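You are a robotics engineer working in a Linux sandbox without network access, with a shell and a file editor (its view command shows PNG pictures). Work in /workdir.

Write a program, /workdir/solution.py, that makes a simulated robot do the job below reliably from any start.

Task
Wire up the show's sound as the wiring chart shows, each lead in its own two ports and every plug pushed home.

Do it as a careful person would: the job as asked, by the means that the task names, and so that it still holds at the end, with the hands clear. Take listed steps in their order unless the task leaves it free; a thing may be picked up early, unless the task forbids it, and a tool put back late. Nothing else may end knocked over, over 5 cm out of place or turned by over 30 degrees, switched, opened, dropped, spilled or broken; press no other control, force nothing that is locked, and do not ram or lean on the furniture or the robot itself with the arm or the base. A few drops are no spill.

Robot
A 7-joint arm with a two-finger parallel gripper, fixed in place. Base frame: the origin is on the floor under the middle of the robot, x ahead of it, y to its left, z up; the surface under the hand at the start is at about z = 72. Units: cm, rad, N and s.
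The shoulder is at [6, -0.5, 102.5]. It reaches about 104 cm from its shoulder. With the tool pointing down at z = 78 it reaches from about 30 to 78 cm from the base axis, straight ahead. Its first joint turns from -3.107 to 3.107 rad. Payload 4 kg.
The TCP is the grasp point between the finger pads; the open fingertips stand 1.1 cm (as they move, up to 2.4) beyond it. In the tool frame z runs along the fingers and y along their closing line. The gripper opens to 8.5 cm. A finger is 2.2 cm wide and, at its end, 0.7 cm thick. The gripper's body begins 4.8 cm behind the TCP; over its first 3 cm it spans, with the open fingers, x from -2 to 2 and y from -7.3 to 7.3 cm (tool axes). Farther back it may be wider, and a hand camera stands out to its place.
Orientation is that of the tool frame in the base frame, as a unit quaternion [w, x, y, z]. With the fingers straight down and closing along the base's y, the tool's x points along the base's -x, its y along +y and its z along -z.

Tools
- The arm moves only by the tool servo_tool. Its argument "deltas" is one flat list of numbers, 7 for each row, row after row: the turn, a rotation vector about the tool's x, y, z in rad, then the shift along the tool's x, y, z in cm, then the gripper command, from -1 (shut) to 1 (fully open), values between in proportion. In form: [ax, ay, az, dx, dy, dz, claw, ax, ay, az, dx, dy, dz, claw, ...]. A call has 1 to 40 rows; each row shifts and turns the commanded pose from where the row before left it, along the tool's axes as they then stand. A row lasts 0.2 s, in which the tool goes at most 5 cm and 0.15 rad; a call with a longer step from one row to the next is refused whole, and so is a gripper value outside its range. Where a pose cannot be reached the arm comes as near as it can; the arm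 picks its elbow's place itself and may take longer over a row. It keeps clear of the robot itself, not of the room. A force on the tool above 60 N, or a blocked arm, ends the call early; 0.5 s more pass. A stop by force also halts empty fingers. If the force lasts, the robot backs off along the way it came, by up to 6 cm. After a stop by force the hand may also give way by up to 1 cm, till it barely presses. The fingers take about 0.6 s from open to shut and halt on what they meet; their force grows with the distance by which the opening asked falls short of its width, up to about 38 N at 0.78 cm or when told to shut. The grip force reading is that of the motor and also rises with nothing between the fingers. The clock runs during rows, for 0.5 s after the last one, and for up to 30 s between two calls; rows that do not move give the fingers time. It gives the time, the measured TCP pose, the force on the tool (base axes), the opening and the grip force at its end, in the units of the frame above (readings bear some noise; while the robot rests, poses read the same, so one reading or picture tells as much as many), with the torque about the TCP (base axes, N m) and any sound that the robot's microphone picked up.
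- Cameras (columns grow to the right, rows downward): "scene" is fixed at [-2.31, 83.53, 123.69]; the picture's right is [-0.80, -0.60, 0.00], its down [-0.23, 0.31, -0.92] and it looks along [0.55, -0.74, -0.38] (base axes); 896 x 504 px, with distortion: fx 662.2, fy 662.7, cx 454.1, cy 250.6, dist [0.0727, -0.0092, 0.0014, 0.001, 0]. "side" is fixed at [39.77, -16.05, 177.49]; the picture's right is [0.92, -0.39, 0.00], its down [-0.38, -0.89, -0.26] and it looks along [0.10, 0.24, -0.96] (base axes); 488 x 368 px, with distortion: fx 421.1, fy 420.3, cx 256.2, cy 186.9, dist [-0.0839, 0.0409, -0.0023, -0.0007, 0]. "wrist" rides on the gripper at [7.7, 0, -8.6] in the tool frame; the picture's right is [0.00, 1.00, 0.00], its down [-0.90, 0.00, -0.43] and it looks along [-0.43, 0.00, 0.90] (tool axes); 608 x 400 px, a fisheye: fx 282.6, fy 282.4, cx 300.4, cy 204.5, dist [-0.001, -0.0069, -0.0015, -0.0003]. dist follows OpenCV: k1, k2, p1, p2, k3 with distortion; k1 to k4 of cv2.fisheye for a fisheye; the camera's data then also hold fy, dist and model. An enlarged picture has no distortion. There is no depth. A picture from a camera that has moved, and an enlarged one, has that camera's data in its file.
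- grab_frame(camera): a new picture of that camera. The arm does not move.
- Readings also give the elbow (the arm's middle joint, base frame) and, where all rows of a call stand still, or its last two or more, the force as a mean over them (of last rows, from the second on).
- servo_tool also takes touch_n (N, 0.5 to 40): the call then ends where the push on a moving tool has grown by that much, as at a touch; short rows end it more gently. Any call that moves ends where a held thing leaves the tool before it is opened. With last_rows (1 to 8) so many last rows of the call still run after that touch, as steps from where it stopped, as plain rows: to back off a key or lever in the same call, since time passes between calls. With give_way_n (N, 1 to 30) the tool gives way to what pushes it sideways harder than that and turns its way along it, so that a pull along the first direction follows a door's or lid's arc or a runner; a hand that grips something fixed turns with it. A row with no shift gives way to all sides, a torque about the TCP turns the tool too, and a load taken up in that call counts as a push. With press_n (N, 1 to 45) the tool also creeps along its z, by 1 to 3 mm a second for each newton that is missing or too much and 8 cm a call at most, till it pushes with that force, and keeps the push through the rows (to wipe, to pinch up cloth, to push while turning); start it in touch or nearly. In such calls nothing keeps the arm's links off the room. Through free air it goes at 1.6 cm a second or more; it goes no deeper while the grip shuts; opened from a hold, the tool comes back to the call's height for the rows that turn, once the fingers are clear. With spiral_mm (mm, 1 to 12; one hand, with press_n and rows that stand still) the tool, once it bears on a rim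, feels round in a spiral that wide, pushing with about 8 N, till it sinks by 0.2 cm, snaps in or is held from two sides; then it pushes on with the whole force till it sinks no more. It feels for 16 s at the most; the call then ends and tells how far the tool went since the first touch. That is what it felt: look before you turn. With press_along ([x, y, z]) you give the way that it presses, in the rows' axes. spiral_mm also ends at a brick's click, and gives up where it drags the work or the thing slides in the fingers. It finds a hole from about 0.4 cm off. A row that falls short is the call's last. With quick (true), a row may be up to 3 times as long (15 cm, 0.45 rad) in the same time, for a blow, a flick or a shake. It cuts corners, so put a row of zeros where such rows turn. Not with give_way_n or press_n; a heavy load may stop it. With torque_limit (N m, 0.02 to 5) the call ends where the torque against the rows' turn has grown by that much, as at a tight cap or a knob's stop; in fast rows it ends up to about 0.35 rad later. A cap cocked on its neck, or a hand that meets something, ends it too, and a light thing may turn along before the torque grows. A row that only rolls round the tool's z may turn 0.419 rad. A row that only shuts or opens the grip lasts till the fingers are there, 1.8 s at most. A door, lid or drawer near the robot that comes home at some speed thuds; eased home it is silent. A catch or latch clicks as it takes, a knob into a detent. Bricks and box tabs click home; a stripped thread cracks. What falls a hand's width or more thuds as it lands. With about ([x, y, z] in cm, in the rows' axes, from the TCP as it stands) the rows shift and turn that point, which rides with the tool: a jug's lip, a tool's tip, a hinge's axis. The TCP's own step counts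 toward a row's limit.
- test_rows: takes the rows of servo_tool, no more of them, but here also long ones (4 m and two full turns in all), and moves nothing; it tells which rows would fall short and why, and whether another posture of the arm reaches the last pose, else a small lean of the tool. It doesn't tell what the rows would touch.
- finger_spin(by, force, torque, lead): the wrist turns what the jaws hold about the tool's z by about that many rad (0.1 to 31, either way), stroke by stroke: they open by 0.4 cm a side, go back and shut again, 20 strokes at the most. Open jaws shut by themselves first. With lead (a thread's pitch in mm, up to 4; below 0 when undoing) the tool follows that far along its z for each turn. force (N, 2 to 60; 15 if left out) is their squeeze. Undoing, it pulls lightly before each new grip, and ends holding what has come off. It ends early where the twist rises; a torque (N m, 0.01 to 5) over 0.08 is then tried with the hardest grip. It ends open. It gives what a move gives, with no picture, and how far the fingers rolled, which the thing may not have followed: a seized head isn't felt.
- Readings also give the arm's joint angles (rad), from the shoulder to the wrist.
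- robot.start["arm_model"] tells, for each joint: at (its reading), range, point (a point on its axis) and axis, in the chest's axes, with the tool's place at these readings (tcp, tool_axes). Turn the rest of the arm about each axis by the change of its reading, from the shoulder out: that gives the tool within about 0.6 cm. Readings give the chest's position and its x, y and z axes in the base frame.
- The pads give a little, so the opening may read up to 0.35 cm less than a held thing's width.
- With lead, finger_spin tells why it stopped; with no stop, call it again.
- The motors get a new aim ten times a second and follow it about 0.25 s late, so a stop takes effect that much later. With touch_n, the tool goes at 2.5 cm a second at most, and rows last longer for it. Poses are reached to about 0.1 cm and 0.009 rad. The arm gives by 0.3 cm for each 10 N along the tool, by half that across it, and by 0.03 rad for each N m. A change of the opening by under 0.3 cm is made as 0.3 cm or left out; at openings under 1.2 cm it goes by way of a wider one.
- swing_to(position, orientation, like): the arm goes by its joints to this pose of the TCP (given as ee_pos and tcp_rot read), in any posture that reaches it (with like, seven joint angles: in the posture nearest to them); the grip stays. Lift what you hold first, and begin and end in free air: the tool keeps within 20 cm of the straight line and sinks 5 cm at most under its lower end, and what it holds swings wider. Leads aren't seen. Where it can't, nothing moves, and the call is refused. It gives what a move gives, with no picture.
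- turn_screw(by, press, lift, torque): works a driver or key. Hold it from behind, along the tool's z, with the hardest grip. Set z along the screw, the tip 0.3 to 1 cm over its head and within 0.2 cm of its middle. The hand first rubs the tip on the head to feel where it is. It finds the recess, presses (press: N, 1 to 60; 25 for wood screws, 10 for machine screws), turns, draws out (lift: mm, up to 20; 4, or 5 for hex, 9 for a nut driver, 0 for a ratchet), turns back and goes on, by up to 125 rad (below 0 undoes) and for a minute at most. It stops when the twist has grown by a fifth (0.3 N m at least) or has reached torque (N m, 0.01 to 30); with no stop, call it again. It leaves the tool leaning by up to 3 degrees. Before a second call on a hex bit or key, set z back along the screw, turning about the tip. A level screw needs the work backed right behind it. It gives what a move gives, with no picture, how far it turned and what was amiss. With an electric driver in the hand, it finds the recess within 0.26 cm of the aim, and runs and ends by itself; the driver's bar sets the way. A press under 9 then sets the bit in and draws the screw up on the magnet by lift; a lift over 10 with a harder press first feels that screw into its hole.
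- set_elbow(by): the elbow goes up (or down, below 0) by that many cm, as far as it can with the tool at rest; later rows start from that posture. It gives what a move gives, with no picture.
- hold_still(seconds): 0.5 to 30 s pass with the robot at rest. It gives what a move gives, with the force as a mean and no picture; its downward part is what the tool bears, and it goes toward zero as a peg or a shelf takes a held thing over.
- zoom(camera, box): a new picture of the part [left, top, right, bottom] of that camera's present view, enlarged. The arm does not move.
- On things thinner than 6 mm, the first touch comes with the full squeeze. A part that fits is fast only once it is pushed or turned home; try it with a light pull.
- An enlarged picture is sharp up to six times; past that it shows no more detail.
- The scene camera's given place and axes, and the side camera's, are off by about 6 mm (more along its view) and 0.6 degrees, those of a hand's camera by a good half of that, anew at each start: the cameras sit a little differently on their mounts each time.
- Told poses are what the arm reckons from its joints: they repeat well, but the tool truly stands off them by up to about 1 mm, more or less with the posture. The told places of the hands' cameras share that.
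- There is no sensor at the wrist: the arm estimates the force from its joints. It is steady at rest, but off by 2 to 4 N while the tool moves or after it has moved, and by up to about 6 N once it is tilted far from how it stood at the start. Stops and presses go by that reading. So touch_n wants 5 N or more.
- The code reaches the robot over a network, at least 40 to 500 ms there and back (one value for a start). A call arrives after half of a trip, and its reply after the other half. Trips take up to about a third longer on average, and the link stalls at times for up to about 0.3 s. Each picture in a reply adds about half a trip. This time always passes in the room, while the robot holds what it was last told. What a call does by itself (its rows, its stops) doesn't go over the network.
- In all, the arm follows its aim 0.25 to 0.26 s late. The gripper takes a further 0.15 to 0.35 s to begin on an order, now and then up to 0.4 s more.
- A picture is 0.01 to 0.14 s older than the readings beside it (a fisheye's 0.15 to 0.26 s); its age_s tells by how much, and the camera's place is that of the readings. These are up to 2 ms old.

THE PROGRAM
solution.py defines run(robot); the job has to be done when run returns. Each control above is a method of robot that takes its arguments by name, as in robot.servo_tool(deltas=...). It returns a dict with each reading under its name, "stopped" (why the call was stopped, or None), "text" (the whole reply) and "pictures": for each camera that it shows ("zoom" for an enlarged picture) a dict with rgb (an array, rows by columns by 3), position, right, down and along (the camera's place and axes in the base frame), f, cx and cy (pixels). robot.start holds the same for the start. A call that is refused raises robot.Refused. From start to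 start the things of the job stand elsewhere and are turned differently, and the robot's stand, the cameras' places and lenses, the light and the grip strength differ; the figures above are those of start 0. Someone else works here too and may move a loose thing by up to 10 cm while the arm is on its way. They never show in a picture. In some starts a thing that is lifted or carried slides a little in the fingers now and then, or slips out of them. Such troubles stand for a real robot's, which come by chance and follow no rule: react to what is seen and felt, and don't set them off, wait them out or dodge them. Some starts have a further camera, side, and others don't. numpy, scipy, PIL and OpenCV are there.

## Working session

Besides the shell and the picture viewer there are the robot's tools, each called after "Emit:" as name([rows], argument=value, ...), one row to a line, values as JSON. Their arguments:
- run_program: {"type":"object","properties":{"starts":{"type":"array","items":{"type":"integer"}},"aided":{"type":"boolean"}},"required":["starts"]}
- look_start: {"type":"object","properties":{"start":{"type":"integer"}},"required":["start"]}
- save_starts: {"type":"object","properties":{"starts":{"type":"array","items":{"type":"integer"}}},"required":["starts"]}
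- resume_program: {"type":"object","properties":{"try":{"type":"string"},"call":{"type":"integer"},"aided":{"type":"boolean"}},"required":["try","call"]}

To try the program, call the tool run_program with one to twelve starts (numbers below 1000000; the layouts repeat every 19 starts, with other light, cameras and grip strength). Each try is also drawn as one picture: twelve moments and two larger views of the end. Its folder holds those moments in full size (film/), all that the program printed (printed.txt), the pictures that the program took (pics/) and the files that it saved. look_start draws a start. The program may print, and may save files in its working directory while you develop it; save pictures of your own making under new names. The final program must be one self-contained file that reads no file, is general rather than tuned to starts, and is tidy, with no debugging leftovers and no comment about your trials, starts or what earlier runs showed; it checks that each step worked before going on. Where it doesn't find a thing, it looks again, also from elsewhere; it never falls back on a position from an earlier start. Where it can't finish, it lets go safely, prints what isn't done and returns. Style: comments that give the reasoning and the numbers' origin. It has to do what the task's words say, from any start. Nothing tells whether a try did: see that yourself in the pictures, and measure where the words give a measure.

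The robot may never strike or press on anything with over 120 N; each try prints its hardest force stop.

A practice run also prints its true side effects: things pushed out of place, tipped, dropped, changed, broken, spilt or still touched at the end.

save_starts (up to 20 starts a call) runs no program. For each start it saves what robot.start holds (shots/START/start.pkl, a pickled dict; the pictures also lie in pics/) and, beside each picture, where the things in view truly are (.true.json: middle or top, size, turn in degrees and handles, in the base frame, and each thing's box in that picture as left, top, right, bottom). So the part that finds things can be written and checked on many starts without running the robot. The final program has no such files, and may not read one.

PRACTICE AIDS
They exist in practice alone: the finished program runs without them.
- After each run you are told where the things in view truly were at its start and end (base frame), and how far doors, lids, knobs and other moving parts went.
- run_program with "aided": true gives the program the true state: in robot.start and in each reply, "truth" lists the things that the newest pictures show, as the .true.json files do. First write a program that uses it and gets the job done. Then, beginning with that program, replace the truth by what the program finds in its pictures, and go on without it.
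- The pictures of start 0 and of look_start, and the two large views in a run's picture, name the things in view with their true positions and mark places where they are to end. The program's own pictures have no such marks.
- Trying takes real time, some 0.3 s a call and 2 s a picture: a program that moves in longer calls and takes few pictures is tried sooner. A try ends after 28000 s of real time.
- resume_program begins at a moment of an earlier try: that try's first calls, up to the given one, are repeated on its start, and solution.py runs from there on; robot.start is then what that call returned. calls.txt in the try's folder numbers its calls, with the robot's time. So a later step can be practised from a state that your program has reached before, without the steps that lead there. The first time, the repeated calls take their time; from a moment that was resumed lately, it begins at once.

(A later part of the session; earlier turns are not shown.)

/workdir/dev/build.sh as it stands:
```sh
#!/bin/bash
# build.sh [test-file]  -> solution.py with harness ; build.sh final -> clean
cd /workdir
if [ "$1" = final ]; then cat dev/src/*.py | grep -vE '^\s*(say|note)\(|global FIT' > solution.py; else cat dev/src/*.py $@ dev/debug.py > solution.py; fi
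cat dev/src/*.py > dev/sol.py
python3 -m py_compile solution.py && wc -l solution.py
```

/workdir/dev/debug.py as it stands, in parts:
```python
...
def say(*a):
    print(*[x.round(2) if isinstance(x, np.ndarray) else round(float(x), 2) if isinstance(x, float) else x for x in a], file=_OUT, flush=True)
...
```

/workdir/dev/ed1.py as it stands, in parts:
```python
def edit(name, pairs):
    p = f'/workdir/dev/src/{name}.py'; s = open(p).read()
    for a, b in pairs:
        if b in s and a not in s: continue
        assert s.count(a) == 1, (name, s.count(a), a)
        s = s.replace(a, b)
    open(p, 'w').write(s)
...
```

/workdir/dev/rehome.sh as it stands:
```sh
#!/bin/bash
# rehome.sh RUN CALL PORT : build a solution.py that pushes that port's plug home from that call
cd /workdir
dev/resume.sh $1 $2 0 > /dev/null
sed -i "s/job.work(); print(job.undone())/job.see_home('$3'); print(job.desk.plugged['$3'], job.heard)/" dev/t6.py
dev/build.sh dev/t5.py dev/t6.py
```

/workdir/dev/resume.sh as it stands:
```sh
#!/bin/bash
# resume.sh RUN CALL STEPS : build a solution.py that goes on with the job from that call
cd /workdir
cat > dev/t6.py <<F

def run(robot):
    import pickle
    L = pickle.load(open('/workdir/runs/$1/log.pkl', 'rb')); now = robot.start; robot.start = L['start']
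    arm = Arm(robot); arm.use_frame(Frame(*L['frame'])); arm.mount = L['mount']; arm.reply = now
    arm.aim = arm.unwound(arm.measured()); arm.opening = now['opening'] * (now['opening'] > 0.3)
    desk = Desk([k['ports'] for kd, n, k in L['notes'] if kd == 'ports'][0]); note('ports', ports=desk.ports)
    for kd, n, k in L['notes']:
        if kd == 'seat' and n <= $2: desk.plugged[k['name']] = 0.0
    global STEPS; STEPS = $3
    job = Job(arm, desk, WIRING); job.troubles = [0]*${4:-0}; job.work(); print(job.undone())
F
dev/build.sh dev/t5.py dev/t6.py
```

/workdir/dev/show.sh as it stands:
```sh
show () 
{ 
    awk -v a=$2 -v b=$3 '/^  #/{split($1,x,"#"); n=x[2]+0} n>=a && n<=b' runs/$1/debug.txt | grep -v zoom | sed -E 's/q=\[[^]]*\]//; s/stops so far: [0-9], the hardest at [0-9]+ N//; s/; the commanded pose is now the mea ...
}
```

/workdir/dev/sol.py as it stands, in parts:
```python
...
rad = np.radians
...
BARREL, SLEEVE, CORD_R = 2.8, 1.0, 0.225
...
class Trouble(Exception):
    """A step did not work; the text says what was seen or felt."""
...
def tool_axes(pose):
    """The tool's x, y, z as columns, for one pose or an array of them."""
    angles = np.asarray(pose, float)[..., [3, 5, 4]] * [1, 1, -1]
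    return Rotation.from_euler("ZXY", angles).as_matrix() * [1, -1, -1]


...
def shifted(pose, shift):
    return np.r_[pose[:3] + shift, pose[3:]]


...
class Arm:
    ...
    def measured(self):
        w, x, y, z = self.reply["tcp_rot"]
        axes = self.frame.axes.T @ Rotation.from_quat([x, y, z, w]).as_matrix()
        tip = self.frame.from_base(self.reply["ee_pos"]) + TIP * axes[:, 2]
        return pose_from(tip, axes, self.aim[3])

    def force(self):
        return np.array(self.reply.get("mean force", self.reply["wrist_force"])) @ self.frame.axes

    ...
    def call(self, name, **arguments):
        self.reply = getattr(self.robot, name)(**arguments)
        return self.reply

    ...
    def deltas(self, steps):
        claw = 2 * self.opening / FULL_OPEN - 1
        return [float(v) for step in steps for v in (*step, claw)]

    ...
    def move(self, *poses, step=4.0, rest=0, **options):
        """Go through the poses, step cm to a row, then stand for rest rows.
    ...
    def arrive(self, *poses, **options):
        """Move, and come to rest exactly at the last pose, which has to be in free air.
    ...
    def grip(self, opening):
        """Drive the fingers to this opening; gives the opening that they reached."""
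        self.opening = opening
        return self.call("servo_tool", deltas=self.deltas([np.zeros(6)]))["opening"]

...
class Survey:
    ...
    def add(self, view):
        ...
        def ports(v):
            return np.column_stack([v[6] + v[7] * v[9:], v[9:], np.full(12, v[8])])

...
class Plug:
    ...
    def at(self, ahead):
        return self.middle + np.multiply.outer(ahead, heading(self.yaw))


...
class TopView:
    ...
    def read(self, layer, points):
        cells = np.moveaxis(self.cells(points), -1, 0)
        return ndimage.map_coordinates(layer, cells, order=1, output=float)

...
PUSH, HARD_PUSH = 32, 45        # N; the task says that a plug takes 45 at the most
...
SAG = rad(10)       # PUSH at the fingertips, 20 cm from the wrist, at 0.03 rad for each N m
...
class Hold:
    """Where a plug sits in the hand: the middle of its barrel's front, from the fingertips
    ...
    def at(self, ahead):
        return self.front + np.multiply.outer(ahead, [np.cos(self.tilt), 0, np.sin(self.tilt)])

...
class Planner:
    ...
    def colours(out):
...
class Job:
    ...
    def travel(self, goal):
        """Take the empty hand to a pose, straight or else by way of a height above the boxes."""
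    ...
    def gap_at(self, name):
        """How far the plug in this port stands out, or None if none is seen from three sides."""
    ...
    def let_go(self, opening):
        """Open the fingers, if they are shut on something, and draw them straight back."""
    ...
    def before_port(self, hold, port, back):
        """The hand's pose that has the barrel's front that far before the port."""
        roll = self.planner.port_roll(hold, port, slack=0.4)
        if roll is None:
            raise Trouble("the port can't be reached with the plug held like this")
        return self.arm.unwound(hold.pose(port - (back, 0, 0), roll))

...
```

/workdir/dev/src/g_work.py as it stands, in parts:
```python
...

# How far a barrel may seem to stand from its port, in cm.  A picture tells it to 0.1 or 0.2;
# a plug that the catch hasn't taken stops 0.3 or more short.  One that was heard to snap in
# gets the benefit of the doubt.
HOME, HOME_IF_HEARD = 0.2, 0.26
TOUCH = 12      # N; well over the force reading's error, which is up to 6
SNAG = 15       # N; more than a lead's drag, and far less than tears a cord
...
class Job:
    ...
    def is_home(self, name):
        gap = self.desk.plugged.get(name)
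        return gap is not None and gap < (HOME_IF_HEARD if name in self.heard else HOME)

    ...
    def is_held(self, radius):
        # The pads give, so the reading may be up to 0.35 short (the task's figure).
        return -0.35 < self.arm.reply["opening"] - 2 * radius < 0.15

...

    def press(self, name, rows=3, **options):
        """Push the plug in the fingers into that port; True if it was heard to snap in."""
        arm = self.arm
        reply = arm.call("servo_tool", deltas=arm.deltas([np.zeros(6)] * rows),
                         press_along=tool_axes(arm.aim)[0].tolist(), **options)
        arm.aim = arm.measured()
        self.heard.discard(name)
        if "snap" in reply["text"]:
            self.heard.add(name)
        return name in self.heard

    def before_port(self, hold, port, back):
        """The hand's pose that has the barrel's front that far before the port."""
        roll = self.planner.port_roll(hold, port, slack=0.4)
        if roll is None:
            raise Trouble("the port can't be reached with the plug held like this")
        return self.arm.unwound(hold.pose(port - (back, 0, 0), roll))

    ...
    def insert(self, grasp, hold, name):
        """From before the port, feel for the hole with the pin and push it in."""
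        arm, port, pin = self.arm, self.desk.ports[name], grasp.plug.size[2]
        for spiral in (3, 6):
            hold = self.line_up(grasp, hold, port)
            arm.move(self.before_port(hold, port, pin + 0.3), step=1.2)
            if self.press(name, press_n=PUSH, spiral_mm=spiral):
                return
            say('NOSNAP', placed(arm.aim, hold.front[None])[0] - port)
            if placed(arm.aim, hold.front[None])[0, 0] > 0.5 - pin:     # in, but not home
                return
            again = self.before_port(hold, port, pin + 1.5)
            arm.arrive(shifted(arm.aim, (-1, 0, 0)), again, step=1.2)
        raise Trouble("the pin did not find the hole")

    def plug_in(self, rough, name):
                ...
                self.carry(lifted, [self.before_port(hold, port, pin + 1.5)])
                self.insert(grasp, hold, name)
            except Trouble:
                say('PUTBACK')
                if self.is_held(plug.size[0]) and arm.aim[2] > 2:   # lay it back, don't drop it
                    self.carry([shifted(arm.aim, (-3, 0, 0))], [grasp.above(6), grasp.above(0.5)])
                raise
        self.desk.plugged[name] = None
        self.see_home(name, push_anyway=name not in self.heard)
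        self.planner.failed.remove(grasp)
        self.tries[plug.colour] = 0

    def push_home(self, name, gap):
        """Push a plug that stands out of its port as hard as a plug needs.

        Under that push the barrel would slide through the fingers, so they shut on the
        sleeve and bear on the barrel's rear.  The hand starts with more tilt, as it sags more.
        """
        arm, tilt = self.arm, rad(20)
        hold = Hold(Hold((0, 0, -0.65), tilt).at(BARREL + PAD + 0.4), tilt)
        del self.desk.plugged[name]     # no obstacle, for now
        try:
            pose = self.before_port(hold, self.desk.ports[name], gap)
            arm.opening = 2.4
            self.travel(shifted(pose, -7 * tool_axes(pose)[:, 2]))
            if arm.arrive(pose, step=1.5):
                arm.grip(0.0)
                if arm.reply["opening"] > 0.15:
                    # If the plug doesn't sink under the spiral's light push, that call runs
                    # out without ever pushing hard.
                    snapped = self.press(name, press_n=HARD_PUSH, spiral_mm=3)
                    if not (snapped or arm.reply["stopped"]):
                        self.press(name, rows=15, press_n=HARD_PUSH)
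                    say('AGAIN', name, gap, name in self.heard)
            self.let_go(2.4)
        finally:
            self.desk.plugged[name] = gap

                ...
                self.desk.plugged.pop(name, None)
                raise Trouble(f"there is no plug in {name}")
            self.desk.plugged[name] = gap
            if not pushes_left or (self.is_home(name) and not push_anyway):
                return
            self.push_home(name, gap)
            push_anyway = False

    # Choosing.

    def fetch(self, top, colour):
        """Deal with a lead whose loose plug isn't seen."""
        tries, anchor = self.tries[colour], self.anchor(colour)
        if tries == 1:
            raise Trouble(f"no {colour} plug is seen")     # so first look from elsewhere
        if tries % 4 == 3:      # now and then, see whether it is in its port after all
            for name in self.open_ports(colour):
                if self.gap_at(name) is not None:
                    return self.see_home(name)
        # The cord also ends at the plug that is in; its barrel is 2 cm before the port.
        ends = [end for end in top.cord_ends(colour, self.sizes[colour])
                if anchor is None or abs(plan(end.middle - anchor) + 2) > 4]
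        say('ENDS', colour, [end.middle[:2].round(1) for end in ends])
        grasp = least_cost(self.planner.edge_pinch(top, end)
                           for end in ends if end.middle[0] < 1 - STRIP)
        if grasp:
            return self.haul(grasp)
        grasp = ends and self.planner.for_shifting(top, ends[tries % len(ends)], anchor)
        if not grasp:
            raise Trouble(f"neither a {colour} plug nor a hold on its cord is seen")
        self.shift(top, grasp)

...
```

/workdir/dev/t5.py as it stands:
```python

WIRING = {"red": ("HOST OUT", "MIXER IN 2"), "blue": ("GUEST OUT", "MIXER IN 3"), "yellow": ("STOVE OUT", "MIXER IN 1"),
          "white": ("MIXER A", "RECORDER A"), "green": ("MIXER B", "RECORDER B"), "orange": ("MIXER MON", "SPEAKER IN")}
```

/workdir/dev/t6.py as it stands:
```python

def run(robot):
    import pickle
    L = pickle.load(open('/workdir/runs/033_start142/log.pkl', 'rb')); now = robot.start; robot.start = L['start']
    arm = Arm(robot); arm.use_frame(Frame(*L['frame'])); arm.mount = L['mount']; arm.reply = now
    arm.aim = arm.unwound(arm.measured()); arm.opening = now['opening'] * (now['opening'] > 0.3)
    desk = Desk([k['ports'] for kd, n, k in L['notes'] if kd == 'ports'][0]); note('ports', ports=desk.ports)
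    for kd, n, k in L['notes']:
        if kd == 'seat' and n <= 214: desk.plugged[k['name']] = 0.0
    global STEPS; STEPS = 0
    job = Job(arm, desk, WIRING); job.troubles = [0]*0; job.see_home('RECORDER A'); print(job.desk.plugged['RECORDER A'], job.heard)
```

```bash
cd /workdir && cp dev/src_v8/* dev/src/ && cat > dev/t9.py <<'E'

def experiment(job, name, variants):
    arm, desk = job.arm, job.desk
    port = desk.ports[name]; size = job.sizes[job.colours[name]]
    def take(gap, tilt, back=0.9):
        hold = Hold(Hold((0, 0, -0.45), tilt).at(BARREL / 2 + back), tilt)
        desk.plugged.pop(name, None)
        pose = job.before_port(hold, port, gap); arm.opening = 2.4
        job.travel(shifted(pose, -7 * tool_axes(pose)[:, 2])); arm.arrive(pose, step=1.5); arm.grip(0.0)
        return pose
    def done():
        job.let_go(2.4); desk.plugged[name] = 0
        return job.gap_at(name)
    gap = job.gap_at(name)
    for v in variants:
        for _ in range(3):
            if gap is None: return
            if gap > 0.3 * size[2]: break
            pose = take(gap, rad(10), 0.3)
            for k in range(1, 14):
                arm.move(shifted(pose, (-0.4 * k, 0, 0)), step=0.3, rest=2)
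                if arm.measured()[0] < pose[0] - 0.15 * size[2] and arm.force()[0] < 8: break
            gap = done()
        if gap is None: return
        pose = take(gap, rad(v.get('tilt', 23)))
        b = rad(v.get('bias', 0)); along = np.array([np.cos(b), 0, np.sin(b)]) @ tool_axes(arm.aim)
        r = arm.call('servo_tool', deltas=arm.deltas([np.zeros(6)] * v.get('rows', 3)), press_along=along.tolist(), **v['opt'])
        m = arm.measured(); f = arm.force(); arm.aim = m; text = r['text']
        after = done()
        say('EXP', v, 'gap', gap, '->', after, 'moved', m[:3] - pose[:3], 'sag', np.degrees(pose[4] - m[4]), f.round(0), 'snap' in text, r['stopped'] and str(r['stopped'])[:40])
        gap = after
S3 = dict(press_n=45, spiral_mm=3); S1 = dict(press_n=45, spiral_mm=1)
VARIANTS = [dict(opt=S3, bias=-12), dict(opt=S1), dict(opt=dict(press_n=40), bias=15, rows=15), dict(opt=S3, bias=12), dict(opt=S3)] * 3
E
dev/resume.sh 033_start142 214 0 >/dev/null; sed -i "s/job.work(); print(job.undone())/experiment(job, 'RECORDER A', VARIANTS)/" dev/t6.py; dev/build.sh dev/t5.py dev/t9.py dev/t6.py
```

```text
2044 solution.py
```

Emit:
resume_program(try="033_start142", call=214)

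```text
start 142: the program ran to its end; ended at 447 s after 76 calls; force stops 0; side effects: none; picture: runs/035_start142/film.png
truly, at the start (base frame, cm): red lead middle [53.9, 41.6, 72.3]; red plug middle [48.5, 27.4, 72.6], turned 114.0 degrees; red plug middle [52.2, 26.5, 72.6], turned 145.0 degrees; blue lead middle [45.8, 46.2, 72.3]; blue plug middle [39.8, 32.4, 72.6], turned 155.0 degrees; blue plug middle [43.4, 31.3, 72.6], turned 117.0 degrees; yellow lead middle [60.8, 41.2, 72.3]; yellow plug middle [56.8, 27.4, 72.6], turned -20.0 degrees; yellow plug middle [60.2, 25.9, 72.6], turned 145.0 degrees; white lead middle [38.1, 0.8, 72.3]; white plug middle [38.5, 16.7, 72.7], turned 1.0 degrees; white plug middle [42.2, 16.2, 72.7], turned -2.0 degrees; green lead middle [59.4, 0.2, 72.5]; green plug middle [57.8, 16.2, 72.7], turned -176.0 degrees; green plug middle [62.4, 15.7, 72.7], turned 177.0 degrees; orange lead middle [56.7, -3.0, 72.4]
truly, at the end (base frame, cm): red lead middle [55.6, 56.8, 73.0]; red plug middle [62.3, 55.5, 76.0], turned -91.0 degrees; red plug middle [52.6, 38.8, 72.6], turned 171.0 degrees; blue lead middle [46.5, 50.4, 73.0]; blue plug middle [62.3, 47.5, 76.0], turned 90.0 degrees; blue plug middle [44.1, 34.3, 72.6], turned 6.0 degrees; yellow lead middle [60.8, 41.2, 72.3]; yellow plug middle [56.8, 27.4, 72.6], turned -20.0 degrees; yellow plug middle [60.2, 25.9, 72.6], turned 145.0 degrees; white lead middle [43.5, -2.2, 72.4]; white plug middle [59.8, -0.2, 72.7], turned 114.0 degrees; white plug middle [42.1, 14.8, 72.7], turned -179.0 degrees; green lead middle [55.4, -6.6, 72.9]; green plug middle [63.1, -5.6, 76.0], turned 89.0 degrees; green plug middle [55.5, 12.6, 72.7], turned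 8.0 degrees; orange lead middle [56.5, -10.7, 73.1]
```

```bash
cd /workdir && grep -E "^EXP|Traceback|Error|Trouble" runs/035_start142/debug.txt | sed "s/'//g; s/opt: //; s/  */ /g" | cut -c1-220; grep -c . runs/035_start142/debug.txt; grep ^GAP runs/035_start142/debug.txt | awk '{printf "%s ", $4}'
```

```text
EXP {{press_n: 45, spiral_mm: 3}, bias: -12} gap 1.08 -> 1.05 moved [ 2.09 0.03 -0.31] sag 10.94 [-12. 1. 5.] False stopped in row 3: it sank and bears agai
EXP {{press_n: 45, spiral_mm: 1}} gap 1.05 -> 1.05 moved [0.17 0.03 0.1 ] sag 0.4 [-8. 3. 5.] False None
EXP {{press_n: 40}, bias: 15, rows: 15} gap 1.05 -> 0.0 moved [2.08 0.05 0.42] sag 6.9 [-25. 3. 4.] True stopped in row 15: the arm was blocked (
EXP {{press_n: 45, spiral_mm: 3}, bias: 12} gap 2.67 -> 2.7 moved [ 3.72 -0.1 1.19] sag 2.13 [-8. 4. 2.] False None
EXP {{press_n: 45, spiral_mm: 3}} gap 2.7 -> None moved [ 3.7 -0.02 0.24] sag 14.05 [-11. 2. 4.] False stopped in row 3: it sank and bears agai
75
1.08 1.05 1.05 0.0 2.67 2.7 None None None 
```

```bash
cd /workdir && python3 - <<'E'
s=open('dev/t9.py').read()
s=s.replace("""            gap = done()
        if gap is None: return
        pose = take(gap, rad(v""","""            arm.move(shifted(pose, (-0.4 * size[2], 0, 0)), step=0.3, rest=2)
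            gap = done()
        if gap is None: return
        pose = take(gap, rad(v""")
s=s[:s.index('VARIANTS =')]+"""P = dict(press_n=40)
VARIANTS = [dict(opt=P, bias=15, rows=15), dict(opt=S3), dict(opt=P, bias=8, rows=15), dict(opt=dict(press_n=45), bias=20, rows=15), dict(opt=P, bias=0, rows=15)] * 3
"""
open('dev/t9.py','w').write(s)
E
dev/build.sh dev/t5.py dev/t9.py dev/t6.py
```

```text
2046 solution.py
```

Emit:
resume_program(try="033_start142", call=214)

```text
start 142: the program ran to its end; ended at 699 s after 275 calls; force stops 1, the hardest at 60 N; side effects: none; picture: runs/036_start142/film.png
truly, at the start (base frame, cm): red lead middle [53.9, 41.6, 72.3]; red plug middle [48.5, 27.4, 72.6], turned 114.0 degrees; red plug middle [52.2, 26.5, 72.6], turned 145.0 degrees; blue lead middle [45.8, 46.2, 72.3]; blue plug middle [39.8, 32.4, 72.6], turned 155.0 degrees; blue plug middle [43.4, 31.3, 72.6], turned 117.0 degrees; yellow lead middle [60.8, 41.2, 72.3]; yellow plug middle [56.8, 27.4, 72.6], turned -20.0 degrees; yellow plug middle [60.2, 25.9, 72.6], turned 145.0 degrees; white lead middle [38.1, 0.8, 72.3]; white plug middle [38.5, 16.7, 72.7], turned 1.0 degrees; white plug middle [42.2, 16.2, 72.7], turned -2.0 degrees; green lead middle [59.4, 0.2, 72.5]; green plug middle [57.8, 16.2, 72.7], turned -176.0 degrees; green plug middle [62.4, 15.7, 72.7], turned 177.0 degrees; orange lead middle [56.7, -3.0, 72.4]
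truly, at the end (base frame, cm): red lead middle [55.6, 56.8, 73.0]; red plug middle [62.3, 55.5, 76.0], turned -91.0 degrees; red plug middle [52.6, 38.8, 72.6], turned 171.0 degrees; blue lead middle [46.5, 50.4, 73.0]; blue plug middle [62.3, 47.5, 76.0], turned 90.0 degrees; blue plug middle [44.1, 34.3, 72.6], turned 6.0 degrees; yellow lead middle [60.8, 41.2, 72.3]; yellow plug middle [56.8, 27.4, 72.6], turned -20.0 degrees; yellow plug middle [60.2, 25.9, 72.6], turned 145.0 degrees; white lead middle [44.8, -2.3, 72.9]; white plug middle [62.0, -0.8, 76.0], turned -84.0 degrees; white plug middle [42.1, 14.8, 72.7], turned -179.0 degrees; green lead middle [55.4, -6.6, 72.9]; green plug middle [63.1, -5.6, 76.0], turned 89.0 degrees; green plug middle [55.5, 12.6, 72.7], turned 7.0 degrees; orange lead middle [56.5, -10.7, 73.1]
```

```bash
cd /workdir && d=$(ls -d runs/*_start142 | tail -1); echo $d; grep -E "^EXP|Traceback|Error|Trouble" $d/debug.txt | sed "s/'//g; s/opt: //; s/  */ /g; s/stopped in row//" | cut -c1-200;  grep ^GAP $d/debug.txt | awk '{printf "%s ", $4}'
```

```text
runs/036_start142
EXP {{press_n: 40}, bias: 15, rows: 15} gap 1.08 -> 0.03 moved [2.1 0.02 0.43] sag 7.37 [-24. 4. 4.] True  15: the arm was blocked (
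EXP {{press_n: 45, spiral_mm: 3}} gap 1.65 -> 1.11 moved [2.65 0.02 0.38] sag 11.86 [-13. 1. 3.] False  3: it sank and bears agai
EXP {{press_n: 40}, bias: 8, rows: 15} gap 1.11 -> 1.05 moved [2.16 0.03 0.28] sag 5.51 [-27. 3. 10.] False None
EXP {{press_n: 45}, bias: 20, rows: 15} gap 1.05 -> 0.18 moved [2.08 0.01 0.74] sag 8.64 [-23. 5. 0.] False  15: the arm was blocked (
EXP {{press_n: 40}, bias: 0, rows: 15} gap 1.86 -> 1.11 moved [ 2.91 0.03 -0.4 ] sag 3.89 [-25. 2. 10.] False None
EXP {{press_n: 40}, bias: 15, rows: 15} gap 1.11 -> 0.0 moved [1.61 0.02 0.1 ] sag 8.64 [-23. 3. 2.] True  15: the arm was blocked; 
EXP {{press_n: 45, spiral_mm: 3}} gap 1.53 -> 1.05 moved [ 1.57 0.02 -0.14] sag 17.95 [-17. 2. 4.] False  3: the arm was blocked; t
EXP {{press_n: 40}, bias: 8, rows: 15} gap 1.05 -> 1.05 moved [ 0.74 0.04 -0.34] sag 7.26 [-27. 3. 12.] False  15: the arm was blocked; 
EXP {{press_n: 45}, bias: 20, rows: 15} gap 1.05 -> 0.03 moved [1.24 0.02 0.2 ] sag 10.6 [-23. 3. -2.] True  15: the arm was blocked; 
EXP {{press_n: 40}, bias: 0, rows: 15} gap 1.47 -> 0.03 moved [ 2.52 0.03 -0.39] sag 3.19 [-27. 2. 10.] True None
EXP {{press_n: 40}, bias: 15, rows: 15} gap 1.53 -> 0.03 moved [1.84 0.03 0.09] sag 7.94 [-23. 3. 1.] True  15: the arm was blocked; 
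EXP {{press_n: 45, spiral_mm: 3}} gap 1.89 -> 1.02 moved [ 1.83 0.03 -0.09] sag 17.73 [-14. 2. 3.] False  3: the arm was blocked; t
EXP {{press_n: 40}, bias: 8, rows: 15} gap 1.02 -> 1.05 moved [ 0.63 0.05 -0.31] sag 7.83 [-27. 2. 11.] False  15: the arm was blocked; 
EXP {{press_n: 45}, bias: 20, rows: 15} gap 1.05 -> 0.0 moved [1.37 0.04 0.19] sag 10.48 [-21. 2. -2.] True  15: the arm was blocked; 
EXP {{press_n: 40}, bias: 0, rows: 15} gap 1.53 -> 1.14 moved [ 1.71 0.01 -0.62] sag 5.05 [-27. 4. 13.] False None
1.08 0.03 1.65 1.11 1.05 0.18 1.86 1.11 0.0 1.53 1.05 1.05 0.03 1.47 0.03 1.53 0.03 1.89 1.02 1.05 0.0 1.53 1.14 
```

```bash
cd /workdir && grep -B1 "passed its limit" runs/036_start142/debug.txt | cut -c1-200; cat > dev/ed3.py <<'E'
from ed1 import edit
s = open('/workdir/dev/src/g_work.py').read()
old_push = s[s.index('    def push_home(self'):s.index('    # Choosing.')]
old_press = s[s.index('    def press(self'):s.index('    def before_port')]
edit('g_work', [
('''# How far a barrel may seem to stand from its port, in cm.  A picture tells it to 0.1 or 0.2;
# a plug that the catch hasn't taken stops 0.3 or more short.  One that was heard to snap in
# gets the benefit of the doubt.
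HOME, HOME_IF_HEARD = 0.2, 0.26
''', '''# How far a barrel may seem to stand from its port, in cm.  A picture tells it to 0.1 or 0.2,
# and a plug may stop as little short of its catch, so the catch's snap is listened for too.
HOME, HOME_IF_HEARD = 0.15, 0.26
'''),
(old_press, '''    def press(self, name, force, spiral):
        """Push the plug in the fingers into that port; True if it was heard to snap in.

        With a spiral, so many mm wide, the robot feels its own way.  With none it keeps to
        a line for 3 s.  As the wrist yields, the fingertips swing round it, and only a line
        along the chord of that arc keeps them at the port's height and the plug straight.
        """
        arm = self.arm
        if spiral:
            rows, way = 3, {"press_along": tool_axes(arm.aim)[0].tolist(), "spiral_mm": spiral}
        else:
            rows, way = 15, {"press_along": [float(np.cos(SAG / 2)), 0.0, float(np.sin(SAG / 2))]}
        reply = arm.call("servo_tool", deltas=arm.deltas([np.zeros(6)] * rows), press_n=force, **way)
        arm.aim = arm.measured()
        self.heard.discard(name)
        if "snap" in reply["text"]:
            self.heard.add(name)
        return name in self.heard

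'''),
('''self.press(name, press_n=PUSH, spiral_mm=spiral)''', '''self.press(name, PUSH, spiral)'''),
('''self.see_home(name, push_anyway=name not in self.heard)''', '''self.see_home(name)'''),
(old_push, '''    def push_home(self, name, gap, spiral):
        """Take a plug that stands out of its port again, and push it as hard as a plug needs.

        The hand starts with more tilt, as it sags more, and near the barrel's rear, as that
        may slide.  Gives False if the fingers find no barrel there.
        """
        arm, tilt, radius = self.arm, rad(23), self.sizes[self.colours[name]][0]
        hold = Hold(Hold((0, 0, -0.45), tilt).at(BARREL / 2 + 0.9), tilt)
        del self.desk.plugged[name]     # no obstacle, for now
        try:
            pose = self.before_port(hold, self.desk.ports[name], gap)
            arm.opening = 2.4
            self.travel(shifted(pose, -7 * tool_axes(pose)[:, 2]))
            empty = arm.arrive(pose, step=1.5) and arm.grip(0.0) < radius
            if self.is_held(radius):
                self.press(name, HARD_PUSH, spiral)
                say('AGAIN', name, gap, spiral, name in self.heard, arm.force().round())
            self.let_go(2.4)
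        finally:
            self.desk.plugged[name] = gap
        return not empty

    def see_home(self, name):
        """Look at a port, and push its plug till it has been both heard and seen to go home.

        There are three pushes at the most, the second of the other kind.
        """
        for pushes in range(4):
            gap = self.desk.plugged[name] = self.gap_at(name)
            if gap is not None and (pushes == 3 or (name in self.heard and self.is_home(name))):
                return
            if gap is None or not self.push_home(name, gap, spiral=3 * (pushes == 1)):
                del self.desk.plugged[name]
                raise Trouble(f"there is no plug in {name}")

'''),
])
E
cd dev && python3 ed3.py; cd ..; grep -B12 "^AGAIN" runs/031_start53/debug.txt | grep zoom;  grep -B12 "^AGAIN" runs/031_start41/debug.txt | grep zoom; dev/rehome.sh 033_start149 346 "MIXER IN 1"
```

```text
  #270 servo t=694/321 [ -1.95 -20.28   2.97] [ 0. 18. -0.] F[-27.   4.  13.] o=1.40 q=[-0.   0.8 -0.   1.8  0.   0.2 -0. ] {'press_n': 40} stops so far: 11
  #271 servo t=695/322 [ -1.08 -20.32   3.05] [ 0. 19.  0.] F[-31.   3.  15.] o=2.20 q=[-0.   0.8 -0.   1.8  0.   0.2  0. ]  stops so far: 12, the hardest at 60 N | stopped in row 1: the force on the 
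  #115 zoom
  #81 zoom
  #401 zoom
2015 solution.py
```

Emit:
resume_program(try="033_start149", call=346)

```text
start 149: the program ran to its end; ended at 629 s after 14 calls; force stops 0; side effects: none; picture: runs/037_start149/film.png
truly, at the start (base frame, cm): red lead middle [72.4, 8.2, 72.3]; red plug middle [57.9, 4.2, 72.6], turned -53.0 degrees; red plug middle [59.4, 0.6, 72.6], turned -35.0 degrees; blue lead middle [64.0, 18.6, 72.3]; blue plug middle [51.9, 9.5, 72.6], turned 125.0 degrees; blue plug middle [54.5, 6.8, 72.6], turned 87.0 degrees; yellow lead middle [75.7, 10.9, 72.5]; yellow plug middle [65.2, -0.3, 72.6], turned 167.0 degrees; yellow plug middle [68.7, -2.3, 72.6], turned 140.0 degrees; white lead middle [32.5, -6.2, 72.2]; white plug middle [44.6, 4.1, 72.7], turned -56.0 degrees; white plug middle [46.7, 0.9, 72.7], turned -56.0 degrees; green lead middle [37.5, -31.4, 72.3]; green plug middle [46.6, -19.0, 72.7], turned -23.0 degrees; green plug middle [49.8, -21.1, 72.7], turned -30.0 degrees; orange lead middle [42.2, -23.0, 72.3]
truly, at the end (base frame, cm): red lead middle [78.6, 12.6, 73.2]; red plug middle [86.8, 12.9, 76.0], turned -135.0 degrees; red plug middle [59.9, 1.1, 72.6], turned 122.0 degrees; blue lead middle [71.4, 20.4, 73.0]; blue plug middle [81.2, 7.2, 76.0], turned -136.0 degrees; blue plug middle [58.1, 11.0, 72.6], turned 121.0 degrees; yellow lead middle [63.3, 9.5, 73.9]; yellow plug middle [75.5, 1.6, 76.0], turned -147.0 degrees; yellow plug middle [69.7, -4.2, 76.0], turned 44.0 degrees; white lead middle [35.3, -14.3, 73.2]; white plug middle [47.6, -27.5, 76.0], turned -135.0 degrees; white plug middle [45.4, 0.1, 72.7], turned -36.0 degrees; green lead middle [33.0,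 -19.9, 73.4]; green plug middle [44.2, -30.9, 76.0], turned -135.0 degrees; green plug middle [47.9, -17.6, 72.7], turned -64.0 degrees; orange lead middle [35.7, -19.9, 75.5]
0.03 {'MIXER IN 1'}
```

```bash
cd /workdir && source dev/show.sh; show 037_start149 1 60 260 | grep -E "press_n|GAP|AGAIN|Err|Trou"
```

```text
GAP MIXER IN 1 0.54 0.8358753
 #8 servo t=621/13 [-1.06 11.67 3.78] [ 0. 19. -1.] F[-33. -6. -1.] o=1.19 {'press_n': 45} heard: snap
AGAIN MIXER IN 1 0.54 0 True [-33. -6. -1.]
GAP MIXER IN 1 0.03 0.78891504
```

```bash
cd /workdir && cat > dev/ed4.py <<'E'
from ed1 import edit
edit('g_work', [
('''        arm = self.arm
        if spiral:
            rows, way = 3, {"press_along": tool_axes(arm.aim)[0].tolist(), "spiral_mm": spiral}
        else:
            rows, way = 15, {"press_along": [float(np.cos(SAG / 2)), 0.0, float(np.sin(SAG / 2))]}
        reply = arm.call("servo_tool", deltas=arm.deltas([np.zeros(6)] * rows), press_n=force, **way)
        arm.aim = arm.measured()
        self.heard.discard(name)
        if "snap" in reply["text"]:
''', '''        arm = self.arm

        def push(rows, newtons, along, **options):
            return arm.call("servo_tool", deltas=arm.deltas([np.zeros(6)] * rows), press_n=newtons,
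                            press_along=along.tolist(), **options)["text"]

        if spiral:
            text = push(3, force, tool_axes(arm.aim)[0], spiral_mm=spiral)
        else:
            # The push is eased off in the end, or the hand would spring at the box on letting
            # go.  8 N is more than the force reading's error, so the plug is never pulled.
            chord = np.array([np.cos(SAG / 2), 0, np.sin(SAG / 2)])
            text = push(15, force, chord) + push(10, 8, chord)
        arm.aim = arm.measured()
        self.heard.discard(name)
        if "snap" in text:
'''),
])
E
cd dev && python3 ed4.py; cd ..; dev/rehome.sh 031_start53 115 "SPEAKER IN"
```

```text
2022 solution.py
```

Emit:
resume_program(try="031_start53", call=115)

```text
start 53: the program ran to its end; ended at 174 s after 15 calls; force stops 0; side effects: none; picture: runs/038_start53/film.png
truly, at the start (base frame, cm): red lead middle [46.1, 48.6, 72.4]; red plug middle [37.4, 35.9, 72.6], turned 149.0 degrees; red plug middle [40.8, 34.7, 72.6], turned 155.0 degrees; blue lead middle [29.2, 37.6, 72.2]; blue plug middle [36.4, 24.3, 72.6], turned -144.0 degrees; blue plug middle [39.5, 26.5, 72.6], turned -144.0 degrees; yellow lead middle [48.7, 42.4, 72.4]; yellow plug middle [48.0, 26.0, 72.6], turned 180.0 degrees; yellow plug middle [52.8, 29.5, 72.6], turned 176.0 degrees; white lead middle [28.9, 0.3, 72.3]; white plug middle [29.3, 16.3, 72.7], turned 155.0 degrees; white plug middle [33.1, 15.7, 72.7], turned -2.0 degrees; green lead middle [50.6, -11.3, 72.3]; green plug middle [47.9, 3.0, 72.7], turned -161.0 degrees; green plug middle [51.3, 4.6, 72.7], turned 29.0 degrees; orange lead middle [43.4, -1.5, 72.3]
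truly, at the end (base frame, cm): red lead middle [46.3, 52.4, 73.4]; red plug middle [52.3, 55.5, 76.0], turned -84.0 degrees; red plug middle [38.9, 36.2, 72.6], turned 154.0 degrees; blue lead middle [29.2, 37.6, 72.2]; blue plug middle [36.4, 24.3, 72.6], turned -144.0 degrees; blue plug middle [39.5, 26.5, 72.6], turned -144.0 degrees; yellow lead middle [47.3, 43.7, 72.4]; yellow plug middle [48.0, 28.3, 72.6], turned -173.0 degrees; yellow plug middle [52.7, 29.8, 72.6], turned -169.0 degrees; white lead middle [28.9, 0.3, 72.3]; white plug middle [29.3, 16.3, 72.7], turned 155.0 degrees; white plug middle [33.1, 15.7, 72.7], turned -2.0 degrees; green lead middle [50.6, -11.3, 72.3]; green plug middle [47.9, 3.0, 72.7], turned -172.0 degrees; green plug middle [51.3, 4.6, 72.7], turned 29.0 degrees; orange lead middle [43.4, -17.8, 73.0]
0.03 {'SPEAKER IN'}
```

```bash
cd /workdir && source dev/show.sh; show 038_start53 5 14 230 | grep -v test; dev/rehome.sh 031_start41 81 "HOST OUT"
```

```text
 #5 servo t=157/4 [ -5.85 -35.73 10.04] [-0. 23. 0.] F[ 1. -0. -2.] o=2.39 
 #6 servo t=160/6 [ -3.16 -35.68 3.59] [-0. 23. 0.] F[-1. -1. -1.] o=2.39 
 #7 servo t=161/7 [ -3.16 -35.7 3.61] [-0. 23. 0.] F[-1. -0. -1.] o=1.40 
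 #8 servo t=164/15 [ -0.97 -35.74 3.95] [-0. 19. -0.] F[-30. 3. -3.] o=1.40 {'press_n': 45} heard: snap
 #9 servo t=167/19 [ -0.98 -35.72 3.86] [-0. 22. 0.] F[-14. -1. -9.] o=1.40 {'press_n': 8} 
AGAIN SPEAKER IN 1.02 0 True [-14. -1. -9.]
 #10 servo t=169/21 [ -0.98 -35.72 3.87] [-0. 22. 0.] F[-1. -1. -3.] o=2.39 
 #11 servo t=170/22 [ -3.75 -35.7 10.89] [-0. 23. -0.] F[ 0. -2. -2.] o=2.39 
 #13 servo t=173/24 [-11.28 -35.75 15.87] [ 0. 11. 0.] F[-0. -1. -0.] o=2.39 
 #14 servo t=174/25 [-11.62 -35.78 15.39] [ 0. 10. 0.] F[ 0. 1. -0.] o=2.39 
2022 solution.py
```

Emit:
resume_program(try="031_start41", call=81)

```text
start 41: the program ran to its end; ended at 156 s after 18 calls; force stops 0; side effects: none; picture: runs/039_start41/film.png
truly, at the start (base frame, cm): red lead middle [65.5, -29.2, 72.4]; red plug middle [50.5, -26.7, 72.6], turned 96.0 degrees; red plug middle [51.2, -31.9, 72.6], turned -80.0 degrees; blue lead middle [60.5, -27.1, 72.4]; blue plug middle [46.9, -20.3, 72.6], turned -116.0 degrees; blue plug middle [46.1, -23.8, 72.6], turned -110.0 degrees; yellow lead middle [67.8, -40.9, 72.3]; yellow plug middle [53.6, -37.8, 72.6], turned -104.0 degrees; yellow plug middle [52.4, -41.4, 72.6], turned 61.0 degrees; white lead middle [7.0, -19.9, 72.4]; white plug middle [23.3, -19.6, 72.7], turned -164.0 degrees; white plug middle [22.2, -23.0, 72.7], turned 113.0 degrees; green lead middle [18.3, -38.1, 72.3]; green plug middle [34.2, -37.9, 72.7], turned 67.0 degrees; green plug middle [33.8, -41.7, 72.7], turned -90.0 degrees; orange lead middle [17.3, -20.8, 72.3]
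truly, at the end (base frame, cm): red lead middle [72.6, -26.5, 73.2]; red plug middle [55.4, -26.9, 72.6], turned -85.0 degrees; red plug middle [75.5, -42.2, 76.0], turned 3.0 degrees; blue lead middle [61.9, -24.8, 72.5]; blue plug middle [47.2, -20.5, 72.6], turned -100.0 degrees; blue plug middle [46.9, -24.2, 72.6], turned -102.0 degrees; yellow lead middle [67.8, -40.9, 72.3]; yellow plug middle [53.6, -37.8, 72.6], turned -104.0 degrees; yellow plug middle [52.4, -41.4, 72.6], turned 61.0 degrees; white lead middle [7.0, -19.9, 72.4]; white plug middle [23.3, -19.6, 72.7], turned -164.0 degrees; white plug middle [22.2, -23.0, 72.7], turned 113.0 degrees; green lead middle [18.3, -38.1, 72.3]; green plug middle [34.2, -37.9, 72.7], turned 67.0 degrees; green plug middle [33.8, -41.7, 72.7], turned -90.0 degrees; orange lead middle [17.3, -20.8, 72.3]
0.0 {'HOST OUT'}
```

```bash
cd /workdir && source dev/show.sh; show 039_start41 5 14 230 | grep -v test
```

```text
 #6 servo t=133/6 [-5.34 33.9 9.79] [ 0. 23. 20.] F[1. 1. 0.] o=2.28 
 #7 servo t=135/7 [-5.38 33.85 9.54] [-0. 23. 20.] F[ 1. 1. -0.] o=2.28 
 #8 servo t=137/8 [-2.64 36.01 3.48] [ 0. 23. 20.] F[0. 1. 1.] o=2.28 
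 #9 servo t=139/9 [-2.65 36.01 3.6 ] [-0. 23. 20.] F[1. 1. 1.] o=2.28 
 #10 servo t=140/12 [-2.72 36. 3.67] [-0. 23. 20.] F[-0. -0. 0.] o=1.20 
 #11 servo t=144/22 [-1.03 35.88 3.8 ] [-0. 18. 19.] F[-29. -8. 2.] o=1.15 {'press_n': 45} heard: snap | stops so far: 1 | stopped in row 15: the arm was blocked (hand on something outside)
 #12 servo t=147/25 [-1.03 35.87 3.81] [-0. 17. 19.] F[-8. -3. 2.] o=1.15 {'press_n': 8} stops so far: 1
AGAIN HOST OUT 0.51 0 True [-8. -3. 2.]
 #13 servo t=149/27 [-1.02 35.87 3.82] [-0. 17. 19.] F[-1. 0. 0.] o=2.37 stops so far: 1
 #14 servo t=151/29 [-2.98 33.67 10.17] [-1. 18. 19.] F[1. 1. 1.] o=2.37 stops so far: 1
```

```bash
cd /workdir && cp -r dev/src dev/src_v9 && dev/build.sh final && awk 'length>100 {print length": "$0}' solution.py; python3 - <<'E'
import ast,re,builtins,symtable
src=open('/workdir/solution.py').read();t=ast.parse(src)
defs=set()
for n in ast.walk(t):
    if isinstance(n,(ast.FunctionDef,ast.ClassDef)): defs.add(n.name)
for n in t.body:
    if isinstance(n,ast.Assign):
        for x in ast.walk(n.targets[0]):
            if isinstance(x,ast.Name): defs.add(x.id)
    if isinstance(n,(ast.Import,ast.ImportFrom)):
        for a in n.names: defs.add((a.asname or a.name).split('.')[0])
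print('used once:',[d for d in defs if len(re.findall(r'\b'+d+r'\b',src))<2])
def walk(tb):
    for s in tb.get_symbols():
        if s.is_global() and s.is_referenced() and s.get_name() not in defs and not hasattr(builtins,s.get_name()): print('undefined',tb.get_name(),s.get_name())
        if tb.get_type()=='function' and s.is_local() and s.is_assigned() and not s.is_referenced() and s.get_name()!='_' and not any(s.get_name() in [c.get_name() for c in ch.get_symbols()] for ch in tb.get_children()): print('unused',tb.get_name(),s.get_name())
    for c in tb.get_children(): walk(c)
walk(symtable.symtable(src,'s','exec'))
print(re.findall(r'(?i).*\b(trial|start \d|earlier run|debug|TODO|open\().*',src), len(re.findall(r'\n\n\n\n',src)))
E
grep -nE "trial|print\(" solution.py; sed -n '/^# -* the work/,$p' solution.py | sed -n '1,30p'; sed -n '/def insert/,/# Choosing/p' solution.py
```

```text
1944 solution.py
used once: []
unused deltas claw
unused places frame
unused places mount
unused colour_layers vivid
unused read_chart homography
unused find_plugs yaws
unused hand_outline side
unused hand_outline depth
unused hand_outline circle
unused port_roll sagged
unused scan half
unused scan x
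unused carry x
unused carry z
['trial', 'trial', 'trial', 'trial', 'trial', 'trial'] 0
1387:    There is one trial place for each of fronts (the middle of the barrel's front) and axes.
1433:    def best_of(trials, width):
1434:        """The best of each row of trials (three ways, pitch, yaw), and its fit."""
1435:        tried = trials.reshape(-1, 5)
1442:        fit = fit.reshape(trials.shape[:2])
1443:        return trials[np.arange(len(fit)), fit.argmax(1)], fit.max(1)
1933:        print(f"Not done: nothing is plugged in, as {trouble}.")
1940:        print("All six leads are plugged in as the chart shows.")
1942:    print(f"Not done: {'; '.join(undone)}.")
1944:        print(f"The last thing to go wrong was that {job.troubles[-1]}.")
# ------------------------------------------------------------------------------ the work

# How far a barrel may seem to stand from its port, in cm.  A picture tells it to 0.1 or 0.2,
# and a plug may stop as little short of its catch, so the catch's snap is listened for too.
HOME, HOME_IF_HEARD = 0.15, 0.26
TOUCH = 12      # N; well over the force reading's error, which is up to 6
SNAG = 15       # N; more than a lead's drag, and far less than tears a cord
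STEPS = 60      # twelve plugs, with four more tries for each


def raised(pose, back, height):
    """The pose, moved so that it is at least that far before the boxes and that high."""
    return np.r_[min(pose[0], -back), pose[1], max(pose[2], height), pose[3:]]


class Job:
    """Takes the plugs to their ports, one by one."""

    def __init__(self, arm, desk, wiring):
        self.arm, self.desk, self.wiring = arm, desk, wiring
        self.planner = Planner(arm, desk)
        self.colours = {name: colour for colour, ends in wiring.items() for name in ends}
        self.sizes = {colour: MINI if desk.ports[ends[0]][1] > 0 else JACK
                      for colour, ends in wiring.items()}
        self.tries = dict.fromkeys(wiring, 0)       # steps spent on a lead since it last got on
        self.heard = set()                          # ports whose catch was heard to snap
        self.troubles = []

    def open_ports(self, colour):
        return [name for name in self.wiring[colour] if name not in self.desk.plugged]
    def insert(self, grasp, hold, name):
        """From before the port, feel for the hole with the pin and push it in."""
        arm, port, pin = self.arm, self.desk.ports[name], grasp.plug.size[2]
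        for spiral in (3, 6):
            hold = self.line_up(grasp, hold, port)
            arm.move(self.before_port(hold, port, pin + 0.3), step=1.2)
            if self.press(name, PUSH, spiral):
                return
            if placed(arm.aim, hold.front[None])[0, 0] > 0.5 - pin:     # in, but not home
                return
            again = self.before_port(hold, port, pin + 1.5)
            arm.arrive(shifted(arm.aim, (-1, 0, 0)), again, step=1.2)
        raise Trouble("the pin did not find the hole")

    def plug_in(self, rough, name):
        """Take a plug from the table to the port of that name."""
        arm, port = self.arm, self.desk.ports[name]
        top, plug = self.look_again(rough)
        grasp = self.planner.for_plugging(top, plug, port)
        if grasp is None or grasp.cost > rough.cost + 2:
            self.planner.failed.append(rough)
            raise Trouble("seen from close by, the plug can't be taken")
        pin = plug.size[2]
        with self.holding(grasp):
            grasp.pose = arm.measured()
            hold, lifted = grasp.hold(), [grasp.above(6)]
            from_tip = np.arange(0, pin + 1, 0.1)
            over_pin = top.read(top.heights(plug), plug.at(BARREL / 2 + pin - from_tip))
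            crossed = from_tip[over_pin > 0]
            if len(crossed):
                # Draw the pin out from under the cord that crosses it, or it would hook it.
                back = np.r_[-(crossed.max() + 0.7) * heading(plug.yaw), 0, 0, 0]
                if self.is_clear([arm.aim, grasp.above(0.3) + back], 0.3):
                    lifted = [grasp.above(0.3) + back, grasp.above(6) + back]
            try:
                self.carry(lifted, [self.before_port(hold, port, pin + 1.5)])
                self.insert(grasp, hold, name)
            except Trouble:
                if self.is_held(plug.size[0]) and arm.aim[2] > 2:   # lay it back, don't drop it
                    self.carry([shifted(arm.aim, (-3, 0, 0))], [grasp.above(6), grasp.above(0.5)])
                raise
        self.desk.plugged[name] = None
        self.see_home(name)
        self.planner.failed.remove(grasp)
        self.tries[plug.colour] = 0

    def push_home(self, name, gap, spiral):
        """Take a plug that stands out of its port again, and push it as hard as a plug needs.

        The hand starts with more tilt, as it sags more, and near the barrel's rear, as that
        may slide.  Gives False if the fingers find no barrel there.
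        """
        arm, tilt, radius = self.arm, rad(23), self.sizes[self.colours[name]][0]
        hold = Hold(Hold((0, 0, -0.45), tilt).at(BARREL / 2 + 0.9), tilt)
        del self.desk.plugged[name]     # no obstacle, for now
        try:
            pose = self.before_port(hold, self.desk.ports[name], gap)
            arm.opening = 2.4
            self.travel(shifted(pose, -7 * tool_axes(pose)[:, 2]))
            empty = arm.arrive(pose, step=1.5) and arm.grip(0.0) < radius
            if self.is_held(radius):
                self.press(name, HARD_PUSH, spiral)
            self.let_go(2.4)
        finally:
            self.desk.plugged[name] = gap
        return not empty

    def see_home(self, name):
        """Look at a port, and push its plug till it has been both heard and seen to go home.

        There are three pushes at the most, the second of the other kind.
        """
        for pushes in range(4):
            gap = self.desk.plugged[name] = self.gap_at(name)
            if gap is not None and (pushes == 3 or (name in self.heard and self.is_home(name))):
                return
            if gap is None or not self.push_home(name, gap, spiral=3 * (pushes == 1)):
                del self.desk.plugged[name]
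                raise Trouble(f"there is no plug in {name}")

    # Choosing.
```

```bash
cd /workdir && sed -i 's/There is one trial place for each of/There is one guess for each of/; s/trials/guesses/g; s/\btried\b/each/g' dev/src/f_measure.py && sed -i 's/# twelve plugs, with four more tries for each/# twelve plugs, with four more steps for each/' dev/src/g_work.py && dev/build.sh final && sed -n '/def best_of/,/return Hold/p' solution.py && cp solution.py dev/final_v1.py
```

```text
1944 solution.py
    def best_of(guesses, width):
        """The best of each row of guesses (three ways, pitch, yaw), and its fit."""
        each = guesses.reshape(-1, 5)
        tilts = hold.tilt + each[:, 3]
        along = np.column_stack([np.cos(tilts), each[:, 4], np.sin(tilts)])
        fronts = placed(pose, hold.front + each[:, :3] @ ways)
        fit = outline_fit(view, size, fronts, along @ axes.T, width, True)
        # In doubt, the plug has neither pitched nor slid.
        fit -= 0.02 * (np.minimum(np.abs(each[:, 3]) / 0.1, 1) + (each[:, :2] ** 2).sum(1))
        fit = fit.reshape(guesses.shape[:2])
        return guesses[np.arange(len(fit)), fit.argmax(1)], fit.max(1)

    # Only a sharp fit tells the pitches apart, so each is fitted by itself.
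    pitches = grid([0], [0], [0], rad(np.arange(-30, 31, 2)), [0])
    slides = grid(np.linspace(-1.2, 1.2, 49), np.linspace(-0.9, 0.9, 10), (-0.04, 0.04), [0], [0])
    best, _ = best_of(pitches[:, None] + slides, 0.04)
    steps = grid(*[(0, -1, 1)] * 5) * [0.03, 0.12, 0.03, rad(0.5), 0.015]
    for scale in (1, 1, 0.7, 0.5, 0.3):
        best, fits = best_of(best[:, None] + scale * steps, 0.02)
    best, fit = best[fits.argmax()], fits.max()
    return Hold(hold.front + best[:3] @ ways, hold.tilt + best[3]) if fit > HELD_FIT else None
```

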